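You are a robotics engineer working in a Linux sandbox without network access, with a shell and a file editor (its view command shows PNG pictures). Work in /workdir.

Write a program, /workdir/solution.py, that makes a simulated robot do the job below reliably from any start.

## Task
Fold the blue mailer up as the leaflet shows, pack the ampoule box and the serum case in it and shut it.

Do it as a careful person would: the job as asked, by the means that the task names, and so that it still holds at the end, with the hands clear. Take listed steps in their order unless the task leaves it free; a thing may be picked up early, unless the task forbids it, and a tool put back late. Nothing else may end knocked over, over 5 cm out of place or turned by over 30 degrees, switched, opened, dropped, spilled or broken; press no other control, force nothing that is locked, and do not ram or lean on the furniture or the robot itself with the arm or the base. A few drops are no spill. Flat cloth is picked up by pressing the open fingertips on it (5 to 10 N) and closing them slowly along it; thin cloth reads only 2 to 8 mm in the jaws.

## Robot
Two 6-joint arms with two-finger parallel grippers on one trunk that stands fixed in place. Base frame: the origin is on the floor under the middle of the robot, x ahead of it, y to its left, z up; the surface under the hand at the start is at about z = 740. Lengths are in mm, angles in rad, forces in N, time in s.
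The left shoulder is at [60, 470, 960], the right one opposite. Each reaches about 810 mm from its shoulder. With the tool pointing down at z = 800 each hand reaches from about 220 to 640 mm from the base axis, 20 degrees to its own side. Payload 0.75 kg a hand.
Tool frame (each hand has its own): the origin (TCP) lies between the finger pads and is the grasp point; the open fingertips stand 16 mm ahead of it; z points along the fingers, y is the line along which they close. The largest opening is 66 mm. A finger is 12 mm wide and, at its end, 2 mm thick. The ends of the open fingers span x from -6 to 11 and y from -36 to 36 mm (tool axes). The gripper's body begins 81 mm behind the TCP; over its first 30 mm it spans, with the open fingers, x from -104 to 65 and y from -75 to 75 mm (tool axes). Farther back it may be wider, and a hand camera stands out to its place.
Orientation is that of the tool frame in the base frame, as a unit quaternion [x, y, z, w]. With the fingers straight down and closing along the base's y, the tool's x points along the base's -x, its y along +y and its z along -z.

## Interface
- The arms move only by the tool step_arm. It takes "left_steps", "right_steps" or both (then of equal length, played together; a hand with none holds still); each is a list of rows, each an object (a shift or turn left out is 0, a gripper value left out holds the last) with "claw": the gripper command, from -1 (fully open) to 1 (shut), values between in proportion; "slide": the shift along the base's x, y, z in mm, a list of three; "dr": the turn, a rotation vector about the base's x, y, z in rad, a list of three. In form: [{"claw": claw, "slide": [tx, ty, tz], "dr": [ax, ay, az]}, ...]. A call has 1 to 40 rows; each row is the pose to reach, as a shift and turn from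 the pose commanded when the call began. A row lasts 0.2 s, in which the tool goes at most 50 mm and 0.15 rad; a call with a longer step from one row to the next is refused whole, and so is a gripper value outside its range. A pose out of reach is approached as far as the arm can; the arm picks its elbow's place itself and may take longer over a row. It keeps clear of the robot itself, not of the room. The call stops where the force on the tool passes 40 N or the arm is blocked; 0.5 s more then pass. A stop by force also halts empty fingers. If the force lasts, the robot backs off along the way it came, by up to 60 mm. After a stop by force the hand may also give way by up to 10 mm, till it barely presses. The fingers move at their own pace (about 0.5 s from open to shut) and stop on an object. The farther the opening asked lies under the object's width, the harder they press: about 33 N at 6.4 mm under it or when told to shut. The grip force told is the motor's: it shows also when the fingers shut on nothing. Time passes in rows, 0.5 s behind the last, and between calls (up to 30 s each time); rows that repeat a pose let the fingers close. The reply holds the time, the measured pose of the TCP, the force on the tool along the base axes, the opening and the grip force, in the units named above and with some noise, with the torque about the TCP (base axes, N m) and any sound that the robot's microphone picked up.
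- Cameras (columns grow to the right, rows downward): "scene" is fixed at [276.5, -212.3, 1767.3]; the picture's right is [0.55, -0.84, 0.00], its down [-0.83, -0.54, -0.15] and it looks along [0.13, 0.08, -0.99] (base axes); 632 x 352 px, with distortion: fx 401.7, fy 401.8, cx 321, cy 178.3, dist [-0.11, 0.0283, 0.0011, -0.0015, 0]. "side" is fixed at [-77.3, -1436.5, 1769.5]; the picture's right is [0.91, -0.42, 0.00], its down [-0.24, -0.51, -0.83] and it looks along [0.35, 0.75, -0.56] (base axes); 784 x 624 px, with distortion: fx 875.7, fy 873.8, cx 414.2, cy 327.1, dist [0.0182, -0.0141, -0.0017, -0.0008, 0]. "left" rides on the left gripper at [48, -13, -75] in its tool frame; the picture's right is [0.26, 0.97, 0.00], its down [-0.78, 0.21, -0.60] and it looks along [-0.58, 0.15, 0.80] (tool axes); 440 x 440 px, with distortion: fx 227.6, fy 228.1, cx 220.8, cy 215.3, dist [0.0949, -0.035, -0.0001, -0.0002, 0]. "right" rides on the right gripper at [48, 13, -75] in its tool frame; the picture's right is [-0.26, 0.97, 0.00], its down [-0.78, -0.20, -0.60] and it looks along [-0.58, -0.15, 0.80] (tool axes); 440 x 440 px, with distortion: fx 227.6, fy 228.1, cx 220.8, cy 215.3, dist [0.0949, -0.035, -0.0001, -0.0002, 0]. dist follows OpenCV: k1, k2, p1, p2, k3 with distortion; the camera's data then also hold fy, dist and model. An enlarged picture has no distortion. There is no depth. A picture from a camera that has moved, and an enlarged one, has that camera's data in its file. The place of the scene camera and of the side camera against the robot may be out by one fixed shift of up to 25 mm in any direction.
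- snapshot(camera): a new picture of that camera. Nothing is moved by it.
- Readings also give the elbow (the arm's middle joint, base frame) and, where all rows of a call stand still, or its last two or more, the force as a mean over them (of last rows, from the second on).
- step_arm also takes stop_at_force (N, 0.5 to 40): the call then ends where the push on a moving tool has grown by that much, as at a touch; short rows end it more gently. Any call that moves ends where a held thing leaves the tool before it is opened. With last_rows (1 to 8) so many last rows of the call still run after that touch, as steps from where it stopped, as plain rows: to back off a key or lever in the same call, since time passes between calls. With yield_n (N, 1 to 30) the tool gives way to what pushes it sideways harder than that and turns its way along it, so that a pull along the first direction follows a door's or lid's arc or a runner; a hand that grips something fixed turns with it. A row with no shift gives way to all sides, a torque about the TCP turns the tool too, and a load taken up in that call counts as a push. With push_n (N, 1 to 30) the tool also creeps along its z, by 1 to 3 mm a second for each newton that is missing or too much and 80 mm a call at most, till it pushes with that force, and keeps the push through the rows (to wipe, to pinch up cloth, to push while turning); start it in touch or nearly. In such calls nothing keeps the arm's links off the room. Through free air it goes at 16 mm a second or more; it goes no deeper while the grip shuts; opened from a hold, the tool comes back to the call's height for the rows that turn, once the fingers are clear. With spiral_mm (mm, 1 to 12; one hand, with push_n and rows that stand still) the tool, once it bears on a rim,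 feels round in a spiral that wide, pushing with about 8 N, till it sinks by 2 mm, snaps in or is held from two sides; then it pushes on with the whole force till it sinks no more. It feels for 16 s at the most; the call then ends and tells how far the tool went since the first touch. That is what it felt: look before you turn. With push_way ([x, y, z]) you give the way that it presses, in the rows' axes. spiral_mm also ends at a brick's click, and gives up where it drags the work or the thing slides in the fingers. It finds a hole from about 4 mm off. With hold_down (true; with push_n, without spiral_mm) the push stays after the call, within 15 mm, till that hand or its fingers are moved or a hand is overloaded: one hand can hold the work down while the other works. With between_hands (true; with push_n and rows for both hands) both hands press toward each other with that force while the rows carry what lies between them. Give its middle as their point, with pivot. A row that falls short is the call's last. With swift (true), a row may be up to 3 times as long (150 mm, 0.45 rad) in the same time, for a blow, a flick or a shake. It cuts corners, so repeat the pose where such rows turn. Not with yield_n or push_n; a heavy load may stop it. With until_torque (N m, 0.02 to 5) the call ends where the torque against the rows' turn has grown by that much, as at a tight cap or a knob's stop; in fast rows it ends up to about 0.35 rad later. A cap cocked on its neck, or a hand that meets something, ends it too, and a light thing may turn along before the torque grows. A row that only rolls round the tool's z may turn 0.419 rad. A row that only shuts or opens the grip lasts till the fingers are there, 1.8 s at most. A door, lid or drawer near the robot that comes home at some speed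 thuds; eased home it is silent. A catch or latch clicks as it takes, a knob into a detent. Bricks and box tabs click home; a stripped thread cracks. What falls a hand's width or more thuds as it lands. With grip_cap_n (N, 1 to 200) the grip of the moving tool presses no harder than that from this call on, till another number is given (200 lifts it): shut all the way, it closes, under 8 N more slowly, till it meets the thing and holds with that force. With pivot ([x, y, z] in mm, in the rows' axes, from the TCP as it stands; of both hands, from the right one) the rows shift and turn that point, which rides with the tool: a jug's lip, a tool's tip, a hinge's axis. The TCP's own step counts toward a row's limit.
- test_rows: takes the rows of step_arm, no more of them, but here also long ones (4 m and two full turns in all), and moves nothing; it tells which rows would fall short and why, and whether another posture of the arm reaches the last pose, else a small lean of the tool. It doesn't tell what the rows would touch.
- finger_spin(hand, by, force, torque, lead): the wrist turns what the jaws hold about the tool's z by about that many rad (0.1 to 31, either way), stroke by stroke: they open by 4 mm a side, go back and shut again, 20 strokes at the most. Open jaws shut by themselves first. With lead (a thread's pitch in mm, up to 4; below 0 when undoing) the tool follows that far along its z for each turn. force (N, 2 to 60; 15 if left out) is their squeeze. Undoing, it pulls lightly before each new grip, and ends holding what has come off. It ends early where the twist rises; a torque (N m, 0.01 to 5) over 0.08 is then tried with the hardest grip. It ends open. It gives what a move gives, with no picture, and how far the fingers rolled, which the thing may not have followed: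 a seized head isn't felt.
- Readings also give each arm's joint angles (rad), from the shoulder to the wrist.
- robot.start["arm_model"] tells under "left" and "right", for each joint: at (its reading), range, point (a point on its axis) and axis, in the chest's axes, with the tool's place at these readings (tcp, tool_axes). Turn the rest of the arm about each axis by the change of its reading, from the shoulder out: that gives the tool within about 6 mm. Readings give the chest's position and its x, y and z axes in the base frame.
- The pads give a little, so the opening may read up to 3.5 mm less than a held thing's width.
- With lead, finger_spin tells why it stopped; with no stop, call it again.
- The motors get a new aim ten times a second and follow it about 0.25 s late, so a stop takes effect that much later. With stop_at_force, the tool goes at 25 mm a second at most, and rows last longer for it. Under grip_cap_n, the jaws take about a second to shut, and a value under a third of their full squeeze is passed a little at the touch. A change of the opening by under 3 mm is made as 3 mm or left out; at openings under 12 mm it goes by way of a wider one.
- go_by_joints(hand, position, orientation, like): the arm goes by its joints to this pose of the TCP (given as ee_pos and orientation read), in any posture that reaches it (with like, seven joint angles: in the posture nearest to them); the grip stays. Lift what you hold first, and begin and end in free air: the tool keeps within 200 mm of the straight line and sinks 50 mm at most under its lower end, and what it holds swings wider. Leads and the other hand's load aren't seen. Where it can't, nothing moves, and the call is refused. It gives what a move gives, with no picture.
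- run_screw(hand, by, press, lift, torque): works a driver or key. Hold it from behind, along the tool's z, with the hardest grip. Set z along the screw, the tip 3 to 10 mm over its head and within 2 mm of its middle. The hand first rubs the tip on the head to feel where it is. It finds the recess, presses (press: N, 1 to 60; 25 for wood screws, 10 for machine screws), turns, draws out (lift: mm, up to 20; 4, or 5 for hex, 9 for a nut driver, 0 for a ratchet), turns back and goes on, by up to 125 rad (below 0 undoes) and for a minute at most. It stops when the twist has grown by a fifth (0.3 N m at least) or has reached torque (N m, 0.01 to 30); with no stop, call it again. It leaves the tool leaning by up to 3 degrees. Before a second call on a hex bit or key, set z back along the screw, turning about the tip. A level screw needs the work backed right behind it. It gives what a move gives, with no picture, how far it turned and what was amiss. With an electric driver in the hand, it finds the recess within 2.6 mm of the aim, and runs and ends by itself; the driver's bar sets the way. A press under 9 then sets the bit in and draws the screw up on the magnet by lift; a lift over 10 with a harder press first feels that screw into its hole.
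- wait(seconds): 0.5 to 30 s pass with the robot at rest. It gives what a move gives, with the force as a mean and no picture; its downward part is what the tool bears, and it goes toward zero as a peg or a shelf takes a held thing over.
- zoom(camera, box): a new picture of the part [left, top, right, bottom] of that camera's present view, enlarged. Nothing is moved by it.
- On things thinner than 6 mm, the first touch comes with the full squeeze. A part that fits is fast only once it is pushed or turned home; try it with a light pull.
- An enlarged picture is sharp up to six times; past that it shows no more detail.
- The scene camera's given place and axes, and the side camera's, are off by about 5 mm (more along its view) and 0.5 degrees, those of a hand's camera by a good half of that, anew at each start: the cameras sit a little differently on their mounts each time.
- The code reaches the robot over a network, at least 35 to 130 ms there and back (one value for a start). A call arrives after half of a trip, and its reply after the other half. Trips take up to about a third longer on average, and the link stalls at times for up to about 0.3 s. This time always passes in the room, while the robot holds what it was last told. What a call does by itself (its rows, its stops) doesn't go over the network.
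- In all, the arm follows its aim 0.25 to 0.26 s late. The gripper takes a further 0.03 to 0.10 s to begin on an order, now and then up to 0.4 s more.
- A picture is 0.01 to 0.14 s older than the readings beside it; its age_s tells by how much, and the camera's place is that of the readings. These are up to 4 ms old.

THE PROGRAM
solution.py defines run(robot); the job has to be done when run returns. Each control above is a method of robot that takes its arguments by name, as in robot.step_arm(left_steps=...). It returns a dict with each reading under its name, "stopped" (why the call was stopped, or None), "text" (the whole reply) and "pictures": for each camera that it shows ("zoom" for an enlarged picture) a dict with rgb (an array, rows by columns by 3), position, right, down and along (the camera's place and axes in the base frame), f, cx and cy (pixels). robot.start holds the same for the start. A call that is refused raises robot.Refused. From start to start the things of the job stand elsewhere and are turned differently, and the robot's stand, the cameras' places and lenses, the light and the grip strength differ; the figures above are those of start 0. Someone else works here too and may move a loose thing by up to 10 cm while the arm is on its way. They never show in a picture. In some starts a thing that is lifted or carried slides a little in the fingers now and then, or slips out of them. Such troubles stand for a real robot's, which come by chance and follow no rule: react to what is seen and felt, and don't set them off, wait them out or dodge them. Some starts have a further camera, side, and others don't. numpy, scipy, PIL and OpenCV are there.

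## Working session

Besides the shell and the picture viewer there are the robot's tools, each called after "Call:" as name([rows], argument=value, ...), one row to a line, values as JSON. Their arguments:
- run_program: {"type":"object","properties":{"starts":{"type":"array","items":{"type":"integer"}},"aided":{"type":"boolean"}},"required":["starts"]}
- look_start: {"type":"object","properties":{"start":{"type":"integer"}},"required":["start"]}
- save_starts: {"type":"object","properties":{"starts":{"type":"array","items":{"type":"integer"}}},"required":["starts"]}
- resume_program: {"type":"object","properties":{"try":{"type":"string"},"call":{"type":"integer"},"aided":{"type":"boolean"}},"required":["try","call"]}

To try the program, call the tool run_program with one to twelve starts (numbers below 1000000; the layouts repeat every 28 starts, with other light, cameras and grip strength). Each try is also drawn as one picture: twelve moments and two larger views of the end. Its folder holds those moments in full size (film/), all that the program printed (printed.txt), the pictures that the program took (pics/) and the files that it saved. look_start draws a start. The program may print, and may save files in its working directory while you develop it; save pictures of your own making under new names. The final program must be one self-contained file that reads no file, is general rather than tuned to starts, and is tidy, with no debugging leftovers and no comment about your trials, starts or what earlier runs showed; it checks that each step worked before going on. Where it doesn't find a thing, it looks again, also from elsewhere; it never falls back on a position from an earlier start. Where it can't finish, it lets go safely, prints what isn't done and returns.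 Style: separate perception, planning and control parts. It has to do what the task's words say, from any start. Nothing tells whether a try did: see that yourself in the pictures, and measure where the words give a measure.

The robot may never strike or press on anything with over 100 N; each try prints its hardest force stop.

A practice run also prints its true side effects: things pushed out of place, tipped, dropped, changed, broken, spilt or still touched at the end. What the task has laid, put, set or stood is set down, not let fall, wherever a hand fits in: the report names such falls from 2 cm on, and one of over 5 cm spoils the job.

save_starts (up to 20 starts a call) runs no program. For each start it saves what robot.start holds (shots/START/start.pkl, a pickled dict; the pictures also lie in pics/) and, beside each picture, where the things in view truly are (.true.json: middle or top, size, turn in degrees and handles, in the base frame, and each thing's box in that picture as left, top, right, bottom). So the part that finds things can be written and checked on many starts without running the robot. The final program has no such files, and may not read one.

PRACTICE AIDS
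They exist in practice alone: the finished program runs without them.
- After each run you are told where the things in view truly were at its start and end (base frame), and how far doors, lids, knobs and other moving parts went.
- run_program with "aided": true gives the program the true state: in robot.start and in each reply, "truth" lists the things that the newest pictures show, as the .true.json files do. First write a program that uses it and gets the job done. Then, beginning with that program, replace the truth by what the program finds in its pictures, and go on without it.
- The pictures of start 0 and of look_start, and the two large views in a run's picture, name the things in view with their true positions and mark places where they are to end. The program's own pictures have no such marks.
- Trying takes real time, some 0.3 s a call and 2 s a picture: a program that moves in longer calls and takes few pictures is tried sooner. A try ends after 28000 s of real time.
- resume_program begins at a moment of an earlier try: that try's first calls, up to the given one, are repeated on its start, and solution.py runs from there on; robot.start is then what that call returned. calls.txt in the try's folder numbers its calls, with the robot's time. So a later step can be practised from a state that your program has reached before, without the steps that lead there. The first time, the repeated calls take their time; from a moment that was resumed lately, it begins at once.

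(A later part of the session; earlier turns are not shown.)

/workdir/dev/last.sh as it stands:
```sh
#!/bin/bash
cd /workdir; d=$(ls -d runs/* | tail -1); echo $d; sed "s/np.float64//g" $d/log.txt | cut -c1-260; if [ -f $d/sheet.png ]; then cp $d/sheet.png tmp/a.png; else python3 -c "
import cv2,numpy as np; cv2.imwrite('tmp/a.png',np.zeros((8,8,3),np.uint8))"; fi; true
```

```bash
cd /workdir/dev/v2; cat e_control.py b_model.py
```

```text
# ====================================================================== control

class Setback(Exception):
    """Something went wrong that a new attempt may put right."""


class Rig:
    """Both arms and the cameras. Poses and joint angles are true ones: the errors that the pictures have shown are allowed for.

    aim holds the joint readings wanted, and cmd the pose commanded, which leads the aim by the joints' sag and friction."""
    FRICTION = np.array([2.5, 18.0, 9.0, 4.0, 4.0, 4.0]) / 1000
    SAG = np.array([0.0, -22.0, -3.0, 0.0, 0.0, 0.0]) / 1000
    STIFFNESS = np.array([130.0, 250.0, 300.0, 50.0, 80.0, 10.0])

    def __init__(self, robot, sight):
        self.robot, self.sight, self.now = robot, sight, robot.start
        self.cmd = {h: self.read_pose(h) for h in HANDS}
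        self.aim = {h: self.read_joints(h) for h in HANDS}
        self.bias = {h: self.SAG.copy() for h in HANDS}
        self.way = {h: np.zeros(6) for h in HANDS}
        self.cap = {h: 200 for h in HANDS}
        self.load = {h: None for h in HANDS}
        self.scene = self.snapshot('scene')

    def read_pose(self, hand):
        return frame(Rot.from_quat(self.now[hand + '_orientation']).as_matrix(), self.now[hand + '_ee_pos'])

    def read_joints(self, hand):
        return np.delete(np.array(self.now[hand + '_joint angles']), 2)

    def opening(self, hand):
        return self.now[hand + '_opening']

    def pose(self, hand):
        return ARMS[hand].forward(self.read_joints(hand) + self.sight.offset[hand])

    def joints(self, hand):
        return self.aim[hand] + self.sight.offset[hand]

    def target(self, hand):
        return ARMS[hand].forward(self.joints(hand))

    def room(self, hand):
        other = OTHER[hand]
        return Room(hand, self.sight.mailer, hull(self.pose(other), self.opening(other)), self.load[hand])

    def rows(self, hand, path, opening=None):
        """For each posture: the readings aimed at, the way in which each joint drags, the pose to command and the opening."""
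        out, last, way = [], self.aim[hand], self.way[hand]
        for q, width in zip(path - self.sight.offset[hand], np.broadcast_to(opening, len(path))):
            way, last = np.clip(way + (q - last) / 0.002, -1, 1), q
            out.append((q, way, ARMS[hand].forward(q + self.bias[hand] + way * self.FRICTION), width))
        return out

    def stroke_rows(self, hand, stroke):
        poses = polyline(self.target(hand), stroke.poses, stroke.pace) if stroke.pace else stroke.poses
        path = np.array([posture(hand, T) for T in poses])
        if stroke.push is not None:
            path += [ARMS[hand].torques(q, force) / self.STIFFNESS for q, force in zip(path, np.broadcast_to(stroke.push, (len(path), 3)))]
        rows = self.rows(hand, path, stroke.opening)
        return rows + rows[-1:] * stroke.dwell

    def step(self, hand, T, opening):
        row = {'slide': (T[:3, 3] - self.cmd[hand][:3, 3]).tolist(), 'dr': rotvec(T[:3, :3] @ self.cmd[hand][:3, :3].T).tolist()}
        return row if opening is None else {**row, 'claw': float(np.clip(1 - opening / 33, -1, 1))}

    def play(self, rows, cap=200):
        """Plays rows of equal number for one hand or both, in as many calls as that takes."""
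        rows = {hand: list(part) for hand, part in rows.items()}
        while any(rows.values()):
            last, steps, taken = dict(self.cmd), {hand: [] for hand in rows}, 0
            for together in zip(*rows.values()):
                parts = max(len(line(last[hand], row[2], 49.0, 0.148)) for hand, row in zip(rows, together))
                if taken and any(len(part) + parts > 40 for part in steps.values()):
                    break
                for hand, (_, _, T, opening) in zip(rows, together):
                    steps[hand] += [self.step(hand, blend(last[hand], T, (k + 1) / parts), opening) for k in range(parts)]
                    last[hand] = T
                taken += 1
            options = {'grip_cap_n': cap} if any(self.cap[hand] != cap for hand in rows) else {}
            self.now = self.robot.step_arm(**{hand + '_steps': part for hand, part in steps.items()}, **options)
            for hand, part in rows.items():
                self.aim[hand], self.way[hand], self.cmd[hand], _ = part[taken - 1]
                self.cap[hand] = cap
            if self.now['stopped']:
                taken = self.after_stop(rows, taken)
            rows = {hand: part[taken:] for hand, part in rows.items()}

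    def after_stop(self, rows, taken):
        """The number of rows done, where the stop was only for a flap that got away from the fingers."""
        for hand in rows:
            self.aim[hand], self.cmd[hand] = self.read_joints(hand), self.read_pose(hand)
        if 'left the tool' not in self.now['stopped'] or any(self.load[hand] is not None for hand in rows):
            raise Setback(self.now['stopped'])
        return max(1, int(np.argmin([np.linalg.norm(row[0] - self.aim[hand]) for row in rows[hand][:taken]])))

    def settle(self, hand, gain):
        """In free air, takes what is left of the joints' error into their bias."""
        self.bias[hand] = np.clip(self.bias[hand] + gain * (self.aim[hand] - self.read_joints(hand)), -0.06, 0.06)

    def perform(self, hand, strokes):
        for stroke in strokes:
            self.play({hand: self.stroke_rows(hand, stroke)}, stroke.cap)
            if stroke.settle:
                self.settle(hand, 0.7)

    def swing(self, hand, path, opening=None):
        self.play({hand: self.rows(hand, path, opening)})
        self.settle(hand, 0.4)

    def travel(self, hand, T, opening=None):
        """Goes to a pose by a free way."""
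        if gap(self.target(hand), T) @ np.array([1, 100]) > 1:
            self.swing(hand, self.room(hand).route(self.joints(hand), posture(hand, T), max(self.opening(hand), opening or 0)), opening)

    def approach(self, hand, plan):
        """Makes sure that a plan is within reach, and goes to its start."""
        for stroke in plan:
            for T in stroke.poses:
                posture(hand, T)
        self.travel(hand, plan[0].poses[0], plan[0].opening)

    def anchor(self, hand):
        """Goes to the rest pose by the joints, after which the commanded pose is known exactly."""
        q = posture(hand, rest_pose(hand)) - self.sight.offset[hand]
        T = ARMS[hand].forward(q)
        self.now = self.robot.go_by_joints(hand=hand, position=T[:3, 3].tolist(), orientation=Rot.from_matrix(T[:3, :3]).as_quat().tolist(),
                                           like=np.insert(q, 2, 0.0).tolist())
        self.cmd[hand], self.aim[hand] = T, q

    def wait(self, seconds):
        self.now = self.robot.wait(seconds=seconds)

    def snapshot(self, name):
        return Camera(self.robot.snapshot(camera=name)['pictures'][name])

    def view(self, name):
        return View(name, self.snapshot(name), self.sight.grey[name], self.read_joints(name) if name in HANDS else None)

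    def overview(self, pts, margin=25):
        """The scene camera's picture, enlarged round the points."""
        pts = np.vstack([pts + corner * 2 * margin for corner in Block.CORNERS])
        box = self.scene.box_round(pts, self.scene.T @ nudge(self.sight.mount['scene']))
        return View('scene', Camera(self.robot.zoom(camera='scene', box=box)['pictures']['zoom']), self.sight.grey['scene'])

TABLE_Z = 740.0
BOARD = 3.0
BLUE, CUT, CLEAR = 0, 1, 2


def cross2(a, b):
    return a[..., 0] * b[..., 1] - a[..., 1] * b[..., 0]


class Panel:
    """One stiff panel of the blank, in the flat blank's frame: X to the right, Y towards the lid, Z up."""

    def __init__(self, parent, hinge, outward, outline, holes=()):
        self.parent, self.outward = parent, np.array([*outward, 0.0])
        self.hinge = np.array([*hinge, BOARD / 2])
        self.axis = np.cross(self.outward, UP)
        rings = [np.array(ring, float) for ring in (outline, *holes)]
        self.outline = np.column_stack([rings[0], np.full(len(outline), BOARD / 2)])
        self.low, self.high = np.append(rings[0].min(0), 0), np.append(rings[0].max(0), BOARD)
        self.starts = np.vstack(rings)
        self.spans = np.vstack([np.roll(ring, -1, 0) - ring for ring in rings])
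        self.sides = np.full(len(self.starts), CUT)
        self.corner = self.low[:2] - 2
        self.mask = np.zeros((np.ptp(rings[0], axis=0)[::-1] * 4 + 16).astype(int), np.uint8)
        for k, ring in enumerate(rings):
            cv2.fillPoly(self.mask, [np.round(((ring - self.corner) * 4 - 0.5) * 16).astype(np.int32)], int(k == 0), shift=4)
        self.away = cv2.distanceTransform(1 - self.mask, cv2.DIST_L2, 5) / 4
        points, tangents = [], []
        for start, span in zip(self.starts, self.spans):
            n = int(np.linalg.norm(span) / 4)
            for t, z in itertools.product((np.arange(n) + 0.5) / max(n, 1), (0.0, BOARD)):
                points.append([*(start + t * span), z])
                tangents.append([*unit(span), 0.0])
        self.points, self.tangents = np.array(points), np.array(tangents)

    def join(self, child):
        """Marks the sides along the child's crease: they show blue, not cut board."""
        off = [np.abs((ends - child.hinge[:2]) @ child.outward[:2]) for ends in (self.starts, self.starts + self.spans)]
        self.sides[np.maximum(*off) < 2.2] = BLUE

    def cell(self, pts):
        at = (pts[:, :2] - self.corner) * 4
        return at, np.clip(at, 0, np.array(self.mask.shape[::-1]) - 1).astype(int)

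    def distance(self, pts):
        at, i = self.cell(pts)
        aside = self.away[i[:, 1], i[:, 0]] + np.maximum(np.linalg.norm(at - i, axis=1) - 1.5, 0) / 4
        return np.hypot(aside, np.maximum(np.abs(pts[:, 2] - BOARD / 2) - BOARD / 2, 0))

    def meet(self, eye, rays):
        """The rays that may meet the panel: their numbers, the multiple of their length at which they do, and what they meet."""
        rays = np.where(np.abs(rays) < 1e-9, 1e-9, rays)
        a, b = (self.low - eye) / rays, (self.high - eye) / rays
        enter, leave = np.minimum(a, b), np.maximum(a, b)
        which = np.flatnonzero(np.maximum(enter.max(1), 0) < leave.min(1))
        rays, enter, leave = rays[which], enter[which, 2], leave[which, 2]
        _, i = self.cell(eye + rays * enter[:, None])
        on_face = (self.mask[i[:, 1], i[:, 0]] > 0) & (enter > 0)
        offset, turn = self.starts - eye[:2], cross2(rays[:, None], self.spans) + 1e-12
        t, s = cross2(offset, self.spans) / turn, cross2(offset, rays[:, None]) / turn
        t = np.where((s >= 0) & (s <= 1) & (t > np.maximum(enter, 0)[:, None]) & (t < leave[:, None]), t, np.inf)
        return which, np.where(on_face, enter, t.min(1)), np.where(on_face, BLUE, self.sides[t.argmin(1)])


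def build_blank():
    def both(half):
        return half + [(-x, y) for x, y in half[::-1]]

    def flip(points, sx, sy=1):
        return [(sx * x, sy * y) for x, y in points]

    slot = [(85.1, 18.7), (89.6, 18.7), (89.6, 43.6), (85.1, 43.6)]
    ear = [(90, 62.6), (143, 62.9), (145.9, 65.9), (145.9, 102.6), (121.5, 116.6), (90, 118.7)]
    wing = [(82, 123.6), (90.2, 124.7), (101.1, 131.2), (112, 141.6), (123.5, 156), (134.8, 172.7), (134.8, 211), (82, 229.9)]
    tab = [(221.6, 18.9), (224.8, 21.5), (224.8, 40.7), (221.6, 43.3)]
    panels = {
        'base': Panel(None, (0, 0), (1, 0), both([(93.2, -59.0), (93.2, 59.0)]), [flip(slot, a, b) for a in (1, -1) for b in (1, -1)]),
        'front': Panel('base', (0, -59.0), (0, -1), both([(91.3, -59.0), (91.3, -120.9), (11, -120.9), (9.5, -115.4), (5.5, -111.4), (0.1, -110)])),
        'back': Panel('base', (0, 59.0), (0, 1), both([(91.3, 59.0), (91.3, 121.1)])),
        'lid': Panel('back', (0, 120.0), (0, 1), both([(83.3, 120.0), (83.3, 236.2)])),
        'tuck': Panel('lid', (0, 234.9), (0, 1), both([(78, 234.9), (77.9, 267.2), (76.5, 276.1), (71.6, 284.1), (63.8, 289.3), (55, 291)]))}
    for hand in HANDS:
        s = -SIDE[hand]
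        panels[hand + ' front ear'] = Panel('front', (s * 89.8, 0), (s, 0), flip(ear, s, -1))
        panels[hand + ' back ear'] = Panel('back', (s * 89.8, 0), (s, 0), flip(ear, s))
        panels[hand + ' wing'] = Panel('lid', (s * 81.6, 0), (s, 0), flip(wing, s))
        panels[hand + ' outer'] = Panel('base', (s * 93.2, 0), (s, 0), flip([(93.2, -60.7), (156.1, -60.7), (156.1, 60.7), (93.2, 60.7)], s))
        panels[hand + ' top'] = Panel(hand + ' outer', (s * 154.4, 0), (s, 0), flip([(154.4, -56.6), (161.1, -56.6), (161.1, 56.6), (154.4, 56.6)], s))
        panels[hand + ' inner'] = Panel(hand + ' top', (s * 161.1, 0), (s, 0),
                                        flip([(161.1, -56.5), (221.6, -53.5)] + flip(tab, 1, -1)[::-1] + tab + [(221.6, 53.5), (161.1, 56.5)], s))
    for panel in panels.values():
        if panel.parent:
            panel.join(panel)
            panels[panel.parent].join(panel)
    return panels


PANELS = build_blank()
NAMES = list(PANELS)
EDGE_PANEL = np.concatenate([[i] * len(p.points) for i, p in enumerate(PANELS.values())])
EDGE_POINT = np.vstack([p.points for p in PANELS.values()])
EDGE_TANGENT = np.vstack([p.tangents for p in PANELS.values()])


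def carried_by(creases):
    """The panels that move when the given creases bend."""
    moving = set(creases)
    for name, panel in PANELS.items():
        if panel.parent in moving:
            moving.add(name)
    return [name for name in NAMES if name in moving]


class Mailer:
    """Where the mailer lies (T) and how far each panel's crease is folded (0 is flat)."""

    def __init__(self, T, angles=None):
        self.T = T
        self.angles = dict(angles or {name: 0.0 for name in PANELS})

    def folded(self, changes):
        return Mailer(self.T, {**self.angles, **changes})

    def placed(self, T):
        return Mailer(T, self.angles)

    def moved(self, x):
        return self.placed(self.T @ nudge([x[0], x[1], 0, 0, 0, x[2]]))

    def frames(self):
        out = {}
        for name, p in PANELS.items():
            out[name] = self.T if p.parent is None else out[p.parent] @ turn_about(p.hinge, p.axis, rad(self.angles[name]))
        return out

    def outlines(self):
        return [apply(T, PANELS[name].outline) for name, T in self.frames().items()]

    def middle(self, names):
        outlines = dict(zip(NAMES, self.outlines()))
        return np.mean([outlines[name].mean(0) for name in names], axis=0)

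    def distance(self, pts):
        return np.min([PANELS[name].distance(apply(inv(T), pts)) for name, T in self.frames().items()], axis=0)

    def cast(self, eye, rays):
        """What each ray from the eye meets first (BLUE, CUT or CLEAR), and at what multiple of its length."""
        kind, depth = np.full(len(rays), CLEAR), np.full(len(rays), np.inf)
        for name, T in self.frames().items():
            which, t, met = PANELS[name].meet(apply(inv(T), eye), rays @ T[:3, :3])
            nearer = t < depth[which]
            kind[which[nearer]], depth[which[nearer]] = met[nearer], t[nearer]
        return kind, depth


GOODS = {'ampoule box': (95.0, 52.0, 18.0), 'serum case': (91.0, 51.0, 18.0)}


class Block:
    """A thing to pack: the pose of its middle, and its length, width and height as it lies."""
    CORNERS = np.array(list(itertools.product((-0.5, 0.5), repeat=3)))

    def __init__(self, T, size):
        self.T, self.size = T, np.array(size, float)

    def corners(self):
        return apply(self.T, self.CORNERS * self.size)

    def facing(self, other):
        """The same block, with its frame turned the way that is nearer to the other's."""
        return self if self.T[:3, 0] @ other.T[:3, 0] > 0 else Block(self.T @ lying(0, 0, 0, 180), self.size)
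```

```bash
cd /workdir/dev/v2; cat z_dev.py mk.py last.sh show.py sub.py t_follow.py dry.py; cat a_math.py | head -110
```

```text
# ---------------------------------------------------------------- development only
import pickle, sys, traceback, time
np.set_printoptions(precision=1, suppress=True, linewidth=200)
TRUTH, MARKS, LOOKS, FRESH = {}, {}, [], {}
def short(n): return ''.join(w[0] for w in n.split()).upper() if ' ' in n else n
def mine(n): return n.replace('blue mailer ', '').replace(' wall top', ' top').replace(' wall', '').replace('lid wing', 'wing').replace(' flap', '')
class Spy:
    def __init__(self, robot):
        self._r = robot; self.start = robot.start; self.Refused = robot.Refused; self.n = RESUME['n'] if RESUME else 0; self.t = 0
    def __getattr__(self, name):
        def call(**k):
            self.n += 1
            r = getattr(self._r, name)(**k); self.t = r.get('time', self.t)
            for t in r.get('truth', []): TRUTH[mine(t['name'])] = FRESH[mine(t['name'])] = t
            if r.get('stopped'): print('   STOPPED call', self.n, r['stopped'][:110], r['left_wrist_force'], r['right_wrist_force'], [f.name for f in traceback.extract_stack()[-7:-3]])
            for l in r.get('text', '').split('\n'):
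                if l.startswith('heard'): print('   call', self.n, l[:80])
            return r
        return call
def told(job, names=()):
    m = job.sight.mailer; t = FRESH.get('blue mailer'); s = 'at %.0f %.0f %.0f' % (*m.T[:2, 3], heading(m.T))
    if t: s += ' err %.1f %.1f %.1f' % (*(m.T[:2, 3] - t['centre'][:2]), heading(m.T) - t['yaw']) + (' TILT %d' % t['tilt'] if t['tilt'] else '')
    tr = {n: t['now'] for n, t in FRESH.items() if 'now' in t}; A = dict(m.angles)
    for h in HANDS:
        A[h + ' inner'] += A.pop(h + ' top')
        if h + ' inner' in tr: tr[h + ' inner'] += TRUTH.get(h + ' top', {}).get('now', 0)
    names = list(names) + [n.replace('outer', 'inner') for n in names if 'outer' in n]
    for n in A:
        if n in names or (n in tr and abs(tr[n] - A[n]) > 5): s += ' %s%s=%.0f/%s' % ('' if n in names else '*', short(n), A[n], '%.0f' % tr[n] if n in tr else '?')
    return s
_follow = Sight.follow
def follow(self, views, guess, doubts, whole):
    t0 = time.process_time(); fit = _follow(self, views, guess, doubts, whole); self.last = (fit, len(views), time.process_time() - t0)
    LOOKS.append(dict(n=SPY.n, views=[(v.name, cv2.imencode('.png', v.cam.rgb)[1], v.cam.T, v.cam.K, v.cam.dist, v.joints) for v in views], guess=(guess.T, guess.angles), doubts=[list(w[0])[0] for w in doubts],
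                      truth=dict(FRESH), old=dict(TRUTH), sight=(self.grey, self.offset, self.mount), fit=(fit.mailer.T, fit.mailer.angles)))
    return fit
Sight.follow = follow
_look = Job.look
def look(self, hand, parts=(), *a, **k):
    FRESH.clear()
    try: _look(self, hand, parts, *a, **k)
    finally:
        names = [self.bench(hand).name(p) for p in parts]; fit, n, cpu = self.sight.last
        print(' %d look %s v%d sh %.2f%s' % (SPY.n, hand[0], n, fit.share(), ''.join(' %.2f~%.1f' % (fit.share(carried_by([k])), fit.error[k]) for k in names)), told(self, names))
Job.look = look
def wrap_log(cls, name, text):
    f = getattr(cls, name)
    def g(self, *a, **k):
        print(' %d' % SPY.n, text(self, *a)); return f(self, *a, **k)
    setattr(cls, name, g)
wrap_log(Job, 'work', lambda s, h, p, o, *a: '> %s %s %s' % (h, p.__name__[5:], a or ''))
wrap_log(Job, 'roll', lambda s, h: '> %s rolls' % h)
wrap_log(Job, 'press', lambda s, h, hold, T: '> %s holds %s' % (h, hold))
wrap_log(Job, 'withdraw', lambda s: 'WITHDRAW ' + getattr(s, 'trouble', '')[:90])
wrap_log(Job, 'check_grip', lambda s, h: 'grip %.1f' % s.rig.opening(h))
_block = Sight.block
def block(self, views, name, near, *a):
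    b = _block(self, views, name, near, *a); t = TRUTH.get(name)
    LOOKS.append(dict(n=SPY.n, views=[(v.name, cv2.imencode('.png', v.cam.rgb)[1], v.cam.T, v.cam.K, v.cam.dist, v.joints) for v in views], guess=(self.mailer.T, self.mailer.angles), block=(name, near), old=dict(TRUTH), sight=(self.grey, self.offset, self.mount)))
    print(' %d  %s' % (SPY.n, name), None if b is None else '%s %.0f' % (b.T[:3, 3], heading(b.T)), t and ('true', t['centre'], t['yaw'], t['tilt']))
    return b
Sight.block = block
def mark(job, index):
    rig, S = job.rig, job.sight; rig.wait(0.5)
    MARKS[index] = dict(n=SPY.n, index=index, state=pickle.dumps(({k: v for k, v in rig.__dict__.items() if k in ('cmd', 'aim', 'bias', 'way', 'cap')}, (S.grey, S.offset, S.mount), S.mailer and (S.mailer.T, S.mailer.angles),
                                                                  {k: v for k, v in job.__dict__.items() if k not in ('rig', 'sight')})))
    pickle.dump(MARKS, open('marks.pkl', 'wb'))
_stages = Job.stages
def stages(job):
    first = 0
    if RESUME:
        r, (job.sight.grey, job.sight.offset, job.sight.mount), m, j = pickle.loads(RESUME['state']); job.rig.__dict__.update(r); job.__dict__.update(j); job.sight.mailer = Mailer(*m); first = RESUME['index']
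    def wrapped(i, name, f):
        def g():
            if i > first: mark(job, i)
            print('== %d %s (call %d, t %.0f)' % (i, name, SPY.n, SPY.t)); sys.stdout.flush()
            try: f()
            except (Failed, Setback, Unreachable): raise
            except Exception: traceback.print_exc(file=sys.stdout); raise
        return name, g
    return [wrapped(i, n, f) for i, (n, f) in enumerate(_stages(job)) if first <= i <= LAST]
Job.stages = stages
FILM = []
def film(rgb, tag):
    im = cv2.resize(np.ascontiguousarray(rgb[:, :, ::-1]), (int(300 * rgb.shape[1] / rgb.shape[0]), 300), interpolation=cv2.INTER_AREA)
    x = max(0, (im.shape[1] - 380) // 2); im = np.ascontiguousarray(im[:, x:x + 380]); im = np.pad(im, ((0, 0), (0, 380 - im.shape[1]), (0, 0)))
    cv2.putText(im, tag, (5, 20), 0, 0.6, (0, 255, 255), 2); FILM.append(im); ims = FILM[-16:]; ims = ims + [0 * im] * (-len(ims) % 4)
    cv2.imwrite('sheet.png', np.vstack([np.hstack(ims[i:i + 4]) for i in range(0, len(ims), 4)]))
def peek(rig, hand, tag, cam='side', w=130):
    M = rig.sight.mailer.T; FRESH.clear()
    try: c = rig.snapshot(cam)
    except Exception: cam = 'scene'; c = rig.snapshot(cam)
    p = rig.pose(hand)[:3, 3]; z = rig.robot.zoom(camera=cam, box=c.box_round(np.array([p + c.T[:3, 0] * w * a * 1.25 + c.T[:3, 1] * w * b for a in (-1, 1) for b in (-1, 1)]), c.T))
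    film(z['pictures']['zoom']['rgb'], tag); rig.robot.snapshot(camera=hand); rig.robot.snapshot(camera='scene'); t = FRESH.get('blue mailer')
    print('   peek', tag, 'tcp', apply(inv(M), p), 'off', M[:3, :3].T @ (p - rig.target(hand)[:3, 3]), 'F', M[:3, :3].T @ rig.now[hand + '_wrist_force'], 'op', rig.opening(hand), t and (t['centre'], t['yaw'], t['tilt']),
          ' '.join('%s=%d' % (short(n), t['now']) for n, t in sorted(FRESH.items()) if 'now' in t and any(k in n for k in PEEK['parts'])))
_perform = Rig.perform
def perform(self, hand, strokes):
    for s in strokes:
        if not hasattr(s, 'peek'): _perform(self, hand, [s]); continue
        rows = self.stroke_rows(hand, s)
        for i in range(0, len(rows), PEEK['every']):
            try: self.play({hand: rows[i:i + PEEK['every']]}, s.cap)
            finally: peek(self, hand, '%s %d' % (s.peek, i), PEEK.get('cam', 'side'), PEEK.get('w', 130))
        if s.settle: self.settle(hand, 0.7)
Rig.perform = perform
def peeking(name, which):
    f = globals()[name]
    def g(*a):
        plan = f(*a); flat = plan if isinstance(plan, list) else plan[0] + plan[1]
        for i in which: flat[i].peek = i
        return plan
    g.__name__ = name; globals()[name] = g
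for _n, _w in PEEK.get('plans', {}).items(): peeking(_n, _w)
if PEEK.get('once'):
    def _att(self, count):
        self.trouble = 'once'; yield from range(min(count, PEEK['once'])); raise Failed('once')
    Job.attempts = _att
_run = run
def run(robot):
    global SPY
    SPY = Spy(robot); f = open('log.txt', 'w'); old = sys.stdout; sys.stdout = f
    try: _run(SPY)
    except Exception: traceback.print_exc(file=f)
    finally:
        print('end call', SPY.n, 't %.0f cpu %.0f' % (SPY.t, time.process_time())); sys.stdout = old; f.close(); pickle.dump(LOOKS, open('looks.pkl', 'wb'))
        print(''.join(open('log.txt').readlines()[-4:])[-300:])
#!/usr/bin/env python3
"""mk.py final | mk.py [last stage] [run stage] : assemble solution.py"""
import os,sys,pickle,glob,py_compile
D='/workdir/dev/v2/'
src=''.join(open(D+f).read() for f in ('a_math.py','b_model.py','c_see.py','d_plan.py','e_control.py','f_job.py'))
if sys.argv[1:2]!=['final']:
    res=None
    if len(sys.argv)>2:
        d=glob.glob('/workdir/runs/%03d_*'%int(sys.argv[2]))[0]; res=pickle.load(open(d+'/marks.pkl','rb'))[int(sys.argv[3])]
        print('try',d.split('/')[-1],'call',res['n'])
    src+='\nimport pickle\nRESUME = pickle.loads(%r)\nLAST = %d\n'%(pickle.dumps(res),int(sys.argv[1]) if len(sys.argv)>1 else 99)+'PEEK = %s\n'%os.environ.get('PEEK','{}')+open(D+'z_dev.py').read()
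open('/workdir/solution.py','w').write(src); py_compile.compile('/workdir/solution.py',doraise=True); print('ok')
#!/bin/bash
# last.sh [n-th newest] [tail lines]
cd /workdir; d=$(ls -d runs/* | tail -${1:-1} | head -1); echo $d; sed "s/np.float64//g" $d/log.txt | cut -c1-230 | tail -${2:-200}; [ -f $d/sheet.png ] && cp $d/sheet.png tmp/a.png; true
"""show.py run call [call..] : the logged views of the looks nearest to those calls, with the fitted model's borders"""
import pickle,glob,sys
exec(''.join(open('/workdir/dev/v2/'+f).read() for f in ('a_math.py','b_model.py','c_see.py')))
def load(run): return pickle.load(open(glob.glob('/workdir/runs/%03d_*'%int(run))[0]+'/looks.pkl','rb'))
def rebuild(L):
    S=Sight(); S.grey,S.offset,S.mount=L['sight']; S.mailer=Mailer(*L['guess']); V=[]
    for name,png,T,K,dist,j in L['views']:
        c=Camera.__new__(Camera); c.rgb,c.T,c.K,c.dist=cv2.imdecode(png,1),T,K,dist; c.size=np.array(c.rgb.shape[1::-1]); V.append(View(name,c,S.grey[name],j))
    return S,V
if __name__=='__main__':
    LL=load(sys.argv[1]); ims=[]
    for n in map(int,sys.argv[2:]):
        L=min(LL[::-1],key=lambda L:abs(L['n']-n)); S,V=rebuild(L)
        for v in V:
            im=np.ascontiguousarray(v.rgb.clip(0,255).astype(np.uint8)[:,:,::-1]); k=440/im.shape[0]; im=cv2.resize(im,None,fx=k,fy=k,interpolation=cv2.INTER_AREA)
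            if 'fit' in L:
                for p in v.borders(Mailer(*L['fit']),S.eye(v))[2][::2]: cv2.circle(im,tuple(int(x) for x in np.round(p*k)),1,(0,0,255),-1)
            x=max(0,(im.shape[1]-480)//2); im=im[:,x:x+480]; im=np.pad(im,((0,0),(0,480-im.shape[1]),(0,0))); cv2.putText(im,str(L['n']),(5,20),0,.6,(0,255,255),2); ims.append(im)
    W=3 if len(ims)>4 else 2; ims+=[0*ims[0]]*(-len(ims)%W)
    cv2.imwrite('/workdir/tmp/a.png',np.vstack([np.hstack(ims[i:i+W]) for i in range(0,len(ims),W)]))
def sub(f,a,b):
    s=open('/workdir/dev/v2/'+f).read(); assert s.count(a)==1,(f,s.count(a),a); open('/workdir/dev/v2/'+f,'w').write(s.replace(a,b))
def between(f,a,b,new):
    s=open('/workdir/dev/v2/'+f).read(); i=s.index(a); j=s.index(b,i+1); open('/workdir/dev/v2/'+f,'w').write(s[:i]+new+s[j:])
"""t_follow.py run [calls..] : redo the logged looks offline"""
import sys,time
sys.argv,A=sys.argv[:1],sys.argv[1:]
exec(open('/workdir/dev/v2/show.py').read().split("if __name__")[0])
def short(n): return ''.join(w[0] for w in n.split()).upper() if ' ' in n else n
def told(m,FRESH,TRUTH):
    t=FRESH.get('blue mailer'); s='at %.0f %.0f %.0f'%(*m.T[:2,3],heading(m.T))
    if t: s+=' err %.1f %.1f %.1f'%(*(m.T[:2,3]-t['centre'][:2]),heading(m.T)-t['yaw'])
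    tr={n:t['now'] for n,t in FRESH.items() if 'now' in t}; A=dict(m.angles)
    for h in HANDS:
        A[h+' inner']+=A.pop(h+' top')
        if h+' inner' in tr: tr[h+' inner']+=TRUTH.get(h+' top',{}).get('now',0)
    return s+''.join(' *%s=%.0f/%.0f'%(short(n),A[n],tr[n]) for n in A if n in tr and abs(tr[n]-A[n])>5)
if __name__=='__main__':
  for L in load(A[0]):
    if 'fit' not in L or (A[1:] and str(L['n']) not in A[1:]): continue
    S,V=rebuild(L); t=time.process_time()
    fit=S.follow(V,S.mailer,[crease_ways(d) for d in L['doubts']],lambda:V[0])
    print(L['n'],len(V),'sh %.2f cpu %.1f'%(fit.share(),time.process_time()-t),told(fit.mailer,L['truth'],L['old']))
"""kinematic dry run of the real program: reach, routes, clearances"""
import pickle, json, glob, sys, time, traceback
exec(''.join(open('/workdir/dev/v2/'+f).read() for f in ('a_math.py','b_model.py','c_see.py','d_plan.py','e_control.py','f_job.py')))
np.set_printoptions(precision=1, suppress=True, linewidth=200)
Rig.SAG=Rig.SAG*0; Rig.FRICTION=Rig.FRICTION*0; Rig.STIFFNESS=Rig.STIFFNESS*1e4
def where(): return '/'.join(f.name for f in traceback.extract_stack() if f.filename=='<string>' and f.name not in ('run','<lambda>','play','swing','perform','fold','act','work','approach'))
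class Fake:
    Refused=KeyError
    def __init__(s,n):
        s.start=pickle.load(open(f'/workdir/shots/{n}/start.pkl','rb')); s.now=dict(s.start); s.calls=s.rows=s.pics=0; s.T={}; s.said=set()
        s.truth={}
        for f in glob.glob(f'/workdir/shots/{n}/pics/*.true.json'):
            d=json.load(open(f))
            for t in (d if isinstance(d,list) else d.get('things',d)): s.truth[t['name']]=t
    def put(s,h,T):
        s.T[h]=T; q=posture(h,T); s.now=dict(s.now); s.now[h+'_ee_pos']=T[:3,3]; s.now[h+'_orientation']=Rot.from_matrix(T[:3,:3]).as_quat(); s.now[h+'_joint angles']=np.insert(q,2,0); return q
    def go_by_joints(s,hand,position,orientation,like): s.put(hand,frame(Rot.from_quat(orientation).as_matrix(),position)); return s.now
    def wait(s,seconds): return s.now
    def snapshot(s,camera): return s.start
    def step_arm(s,left_steps=None,right_steps=None,**k):
        s.calls+=1; S={h:v for h,v in (('left',left_steps),('right',right_steps)) if v}; T0=dict(s.T); n=len(next(iter(S.values()))); assert 0<n<=40; s.rows+=n
        w=dict(q4=9,limit=9,reach=999,hands=999,low=999,stand=999,jump=0)
        for i in range(n):
            for h,v in S.items():
                T=frame(spin(v[i]['dr'])@T0[h][:3,:3],T0[h][:3,3]+v[i]['slide']); d=gap(T,s.T[h]); assert d[0]<50 and d[1]<.15
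                q0=np.delete(s.now[h+'_joint angles'],2); q=s.put(h,T)
                if 'claw' in v[i]:
                    op=33*(1-v[i]['claw']); s.now[h+'_opening']=op if not('pick' in where() and op<48) else 50
                w['jump']=min(w['jump'],-np.abs(q-q0).max()); w['q4']=min(w['q4'],q[4]); w['limit']=min(w['limit'],ARMS[h].margin(q)); w['reach']=min(w['reach'],606-np.linalg.norm(ARMS[h].links(q)[1]-ARMS[h].shoulder))
                P=hull(T,s.now[h+'_opening']); w['low']=min(w['low'],apply(T,PALM)[:,2].min()-740); w['stand']=min(w['stand'],np.maximum(P[:,0]-185,P[:,2]-835).min())
            if i%3==0 or i==n-1: w['hands']=min(w['hands'],cKDTree(hull(s.T['left'],s.now['left_opening'])).query(hull(s.T['right'],s.now['right_opening']),distance_upper_bound=60)[0].min())
        bad=['%s %.2f'%(k,w[k]) for k,lim in dict(q4=.25,limit=.1,reach=10,hands=30,low=12,stand=12,jump=-.3).items() if w[k]<lim]
        if bad: s.say('%s %s'%(list(S),bad))
        return s.now
    def say(s,t):
        m='   %s: %s'%(where(),t)
        if m not in s.said and (not BRIEF or 'make_room' in m or 'pack' in m or '!' in m): print(m); s.said.add(m)
_route=Room.route
def route(self,a,b,op):
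    p=_route(self,a,b,op); f=self.shortfall(np.vstack([a,p]),op)
    if f>0: R.say('route %s short %.0f'%(self.hand,f))
    return p
Room.route=route
def survey(self):
    for h in HANDS: self.rig.anchor(h)
    t=R.truth['blue mailer']; self.sight.mailer=Mailer(lying(*t['centre'][:2],740,t['yaw']))
    for h in HANDS: survey_postures(h,self.sight.mailer)
    self.blocks={n:Block(lying(*R.truth[n]['centre'],R.truth[n]['yaw']),GOODS[n]) for n in GOODS}
def look(self,hand,parts=()):
    self.sight.mailer.angles={k:np.float64(v) for k,v in self.sight.mailer.angles.items()}; b=self.bench(hand); V=list(self.rig.room(hand).vantages(self.sight.mailer.middle([b.name(p) for p in parts] or ['base']))); R.pics+=2
    if len(V)<3: R.say('%s only %d vantages %s'%('!' if not V else '',len(V),parts))
    for T in V[:1]: self.rig.travel(hand,T,OPEN)
def find(self,name):
    for h,T in list(lookouts(HANDS if name=='ampoule box' else HANDS[::-1]))[:1]: self.rig.travel(h,T,OPEN)
    self.last=name; return self.blocks[name]
_sd=Job.set_down
def set_down(self,hand,place,height):
    _sd(self,hand,place,height); self.blocks[self.last]=Block(shifted(place,UP*9),GOODS[self.last]); R.say('carried '+self.last) if height<90 and BRIEF else 0
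_work=Job.work
def work(self,hand,planner,outcome,*a):
    _work(self,hand,planner,outcome,*a)
    if planner is plan_shove: self.blocks['ampoule box']=Block(self.sight.mailer.T@lying(-44,4,12,90),GOODS['ampoule box'])
_withdraw=Job.withdraw
def withdraw(self):
    if 'guarded' in where(): R.say('! '+self.trouble); traceback.print_exc(limit=-3) if not BRIEF else 0
    _withdraw(self)
Job.survey,Job.look,Job.find,Job.set_down,Job.work,Job.withdraw=survey,look,find,set_down,work,withdraw
Job.glance=lambda s:True; Job.inspect=lambda s,h,n,near:s.blocks[n]
starts=[int(a) for a in sys.argv[1:]]
for k,n in enumerate(starts):
    BRIEF=k>0; R=Fake(n); t=time.time(); print('start',n)
    if BRIEF:
        _st=getattr(Job,'_st',None) or Job.stages; Job._st=_st; Job.stages=lambda s:_st(s)[:2]+_st(s)[10:11]*0
    run(R); print('  calls',R.calls,'rows',R.rows,'pics',R.pics,'cpu %.0f'%(time.time()-t))
"""Folds the blue mailer, packs the ampoule box and the serum case in it and shuts it.

Parts: geometry, models of the arms and things, perception, planning, control, and the job itself.
Lengths are in mm and forces in N; crease angles, tilts and headings are in degrees, joint angles in rad.
"""
import contextlib
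import itertools
import math

import cv2
import numpy as np
from scipy.spatial import cKDTree
from scipy.spatial.transform import Rotation as Rot

# ====================================================================== geometry

HANDS = ('left', 'right')
SIDE = {'left': 1.0, 'right': -1.0}
OTHER = {'left': 'right', 'right': 'left'}
EX, EY, UP = np.eye(3)
rad, deg = math.radians, math.degrees


def unit(v):
    v = np.asarray(v, float)
    return v / np.linalg.norm(v)


def spin(vector):
    return cv2.Rodrigues(np.array(vector, float))[0]


def rot(axis, angle):
    return spin(unit(axis) * angle)


def rotvec(R):
    return Rot.from_matrix(R).as_rotvec()


def frame(R=None, p=None):
    T = np.eye(4)
    if R is not None:
        T[:3, :3] = R
    if p is not None:
        T[:3, 3] = p
    return T


def inv(T):
    return frame(T[:3, :3].T, -T[:3, :3].T @ T[:3, 3])


def apply(T, pts):
    return np.asarray(pts, float) @ T[:3, :3].T + T[:3, 3]


def shifted(T, d):
    return frame(T[:3, :3], T[:3, 3] + np.asarray(d, float))


def turn_about(point, axis, angle):
    R = rot(axis, angle)
    point = np.asarray(point, float)
    return frame(R, point - R @ point)


def nudge(x):
    return frame(spin(x[3:6]), x[:3])


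def blend(A, B, t):
    R = spin(rotvec(B[:3, :3] @ A[:3, :3].T) * t) @ A[:3, :3]
    return frame(R, A[:3, 3] + t * (B[:3, 3] - A[:3, 3]))


def gap(A, B):
    return np.linalg.norm(A[:3, 3] - B[:3, 3]), np.linalg.norm(rotvec(A[:3, :3] @ B[:3, :3].T))


def axes(z, y):
    """Tool rotation with the fingers along z, closing as nearly as possible along y."""
    z = unit(z)
    x = unit(np.cross(y, z))
    return np.column_stack([x, np.cross(z, x), z])


def wrap(a):
    return (a + math.pi) % (2 * math.pi) - math.pi


def heading(T):
    return deg(math.atan2(T[1, 0], T[0, 0]))


def lying(x, y, z, yaw):
    return frame(rot(UP, rad(yaw)), [x, y, z])


def line(A, B, step=30.0, turn=0.12):
    distance, angle = gap(A, B)
    n = max(1, math.ceil(distance / step), math.ceil(angle / turn))
    return [blend(A, B, (i + 1) / n) for i in range(n)]


def polyline(A, poses, step=30.0):
    return [T for start, end in zip([A] + poses, poses) for T in line(start, end, step)]


def dense(keys, n):
```

```bash
cd /workdir; ./dev/v2/last.sh 1 60
```

```text
runs/064_start1
 335 > left holds floor end
 342 look r v2 sh 0.92 0.82~0.7 at 369 -52 -89 err 1.3 1.7 0.3 RO=-1/? RI=14/13
 342 > right raise_side 
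 352 look r v2 sh 0.90 0.71~0.7 at 369 -52 -89 err 1.5 2.0 0.3 RO=51/50 RI=13/16
 355 > right holds floor middle
 362 look l v2 sh 0.89 0.90~0.5 0.90~0.4 at 368 -49 -89 err 1.4 4.1 0.4 front=55/55 back=49/48
 362 > left cinch 
 374 look r v2 sh 0.93 0.93~0.6 0.90~0.2 at 371 -50 -89 err 3.4 1.8 0.2 front=91/92 back=86/86 *LFE=101/108
 377 look r v2 sh 0.86 0.71~0.9 0.61~0.8 at 370 -50 -89 err 2.2 1.6 0.3 RW=18/16 RO=37/? RI=23/16
 377 > right bend_wing ((-28.245312042868097),)
 387 look r v2 sh 0.89 0.75~0.9 0.79~0.9 at 371 -50 -88 err 2.1 2.5 -0.5 RW=-0/-3 RO=38/? RI=22/16
 387 > right rolls
 396 > right seat 
 403 look r v2 sh 0.91 0.77~0.9 0.67~0.9 at 372 -50 -89 err 2.7 2.3 0.3 RW=-0/-3 RO=49/? RI=97/103
 403 > right rolls
 412 > right seat 
 423 look r v4 sh 0.76 0.35~1.1 0.83~0.5 at 372 -35 -89 err 3.3 3.0 0.2 RW=-2/-3 RO=17/? RI=37/?
 427 > left holds outer wall
 429 WITHDRAW the mailer has moved
 435 look r v2 sh 0.89 at 376 -31 -94 err 1.8 2.4 0.0 *RO=22/14 *RI=49/106
 436 > left holds outer wall
 446 look r v2 sh 0.86 at 380 -40 -94 err 1.2 1.2 0.2 *RO=23/15 *RI=51/106
 447 > left holds outer wall
 457 look r v2 sh 0.85 at 382 -44 -93 err 1.1 0.6 -0.4 *RO=22/15 *RI=51/106
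 458 > right holds floor middle
 465 look l v2 sh 0.84 0.90~0.8 0.93~0.4 at 382 -41 -93 err 1.4 4.1 -0.5 front=69/68 back=59/59 *RO=22/15 *RI=51/106
 465 > left cinch 
 477 look r v2 sh 0.86 0.95~0.6 0.83~0.3 at 384 -43 -94 err 2.2 3.1 0.0 front=85/84 back=92/92 *RI=52/106
 484 look r v4 sh 0.74 0.11~2.9 0.82~0.6 at 384 -43 -94 err 2.5 3.1 0.4 RW=-2/-3 RO=90/? RI=180/106
== 8 folding the left wall (call 485, t 1096)
 489 > right holds wall top
 498 look l v2 sh 0.87 0.87~0.4 at 386 -41 -95 err 0.4 2.8 0.2 LO=-1/0 LI=10/9 *RFE=70/44 *RO=90/12 *RI=180/105
 498 > left raise_side 
 512 look l v2 sh 0.88 0.93~0.7 at 386 -161 -94 err 1.6 3.2 0.3 LO=-1/0 LI=14/12 *RFE=70/58 *RBE=60/72 *RO=34/17 *RI=72/105
 515 > left holds outer wall
 525 look r v2 sh 0.86 at 377 -114 -95 err 1.4 1.5 -0.5 *RO=68/17 *RI=25/105
 526 > left holds outer wall
 536 look r v2 sh 0.84 at 375 -88 -95 err 2.0 1.6 0.0 *RO=33/17 *RI=36/105
 537 > left holds outer wall
 547 look r v2 sh 0.84 at 372 -75 -95 err 1.2 2.1 0.2 *RO=34/17 *RI=37/105
 547 > right holds wall top
 554 look l v2 sh 0.92 0.90~0.5 at 371 -74 -95 err 0.3 3.0 0.3 LO=-0/-0 LI=13/12 *RO=53/17 *RI=97/105
 554 > left raise_side 
 568 look l v2 sh 0.90 0.92~0.7 at 371 -196 -92 err 1.8 2.4 -0.0 LO=-1/-0 LI=13/12 *RO=66/17
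 571 > left holds outer wall
 581 look r v2 sh 0.88 at 365 -135 -94 err 1.0 0.2 -0.2 *RO=68/17
 582 > left holds outer wall
 592 look r v2 sh 0.86 at 366 -104 -96 err 2.1 1.0 -0.1 *RO=28/17 *RI=48/104
 593 > left holds outer wall
 603 look r v2 sh 0.85 at 367 -84 -97 err 1.8 1.8 0.2 *RO=34/17 *RI=36/104
 604 > left holds outer wall
 614 look r v2 sh 0.86 at 369 -79 -97 err 1.8 3.2 -0.2 *RO=32/17 *RI=36/104
 614 > right holds wall top
 621 look l v2 sh 0.91 0.91~0.5 at 367 -79 -97 err 0.4 3.1 -0.1 LO=-0/-0 LI=13/12 *RO=52/17 *RI=96/104
 621 > left raise_side 
 635 look l v2 sh 0.89 0.92~0.5 at 360 -200 -95 err 0.6 2.6 -0.0 LO=-1/0 LI=13/12 *RO=65/17 *RI=96/104
Stopped while folding the left wall: it did not come out right.
Not done: folding the left wall; packing the ampoule box; packing the serum case; folding the lid's flaps; shutting the lid.
 635 WITHDRAW it did not come out right
end call 639 t 1509 cpu 155
```

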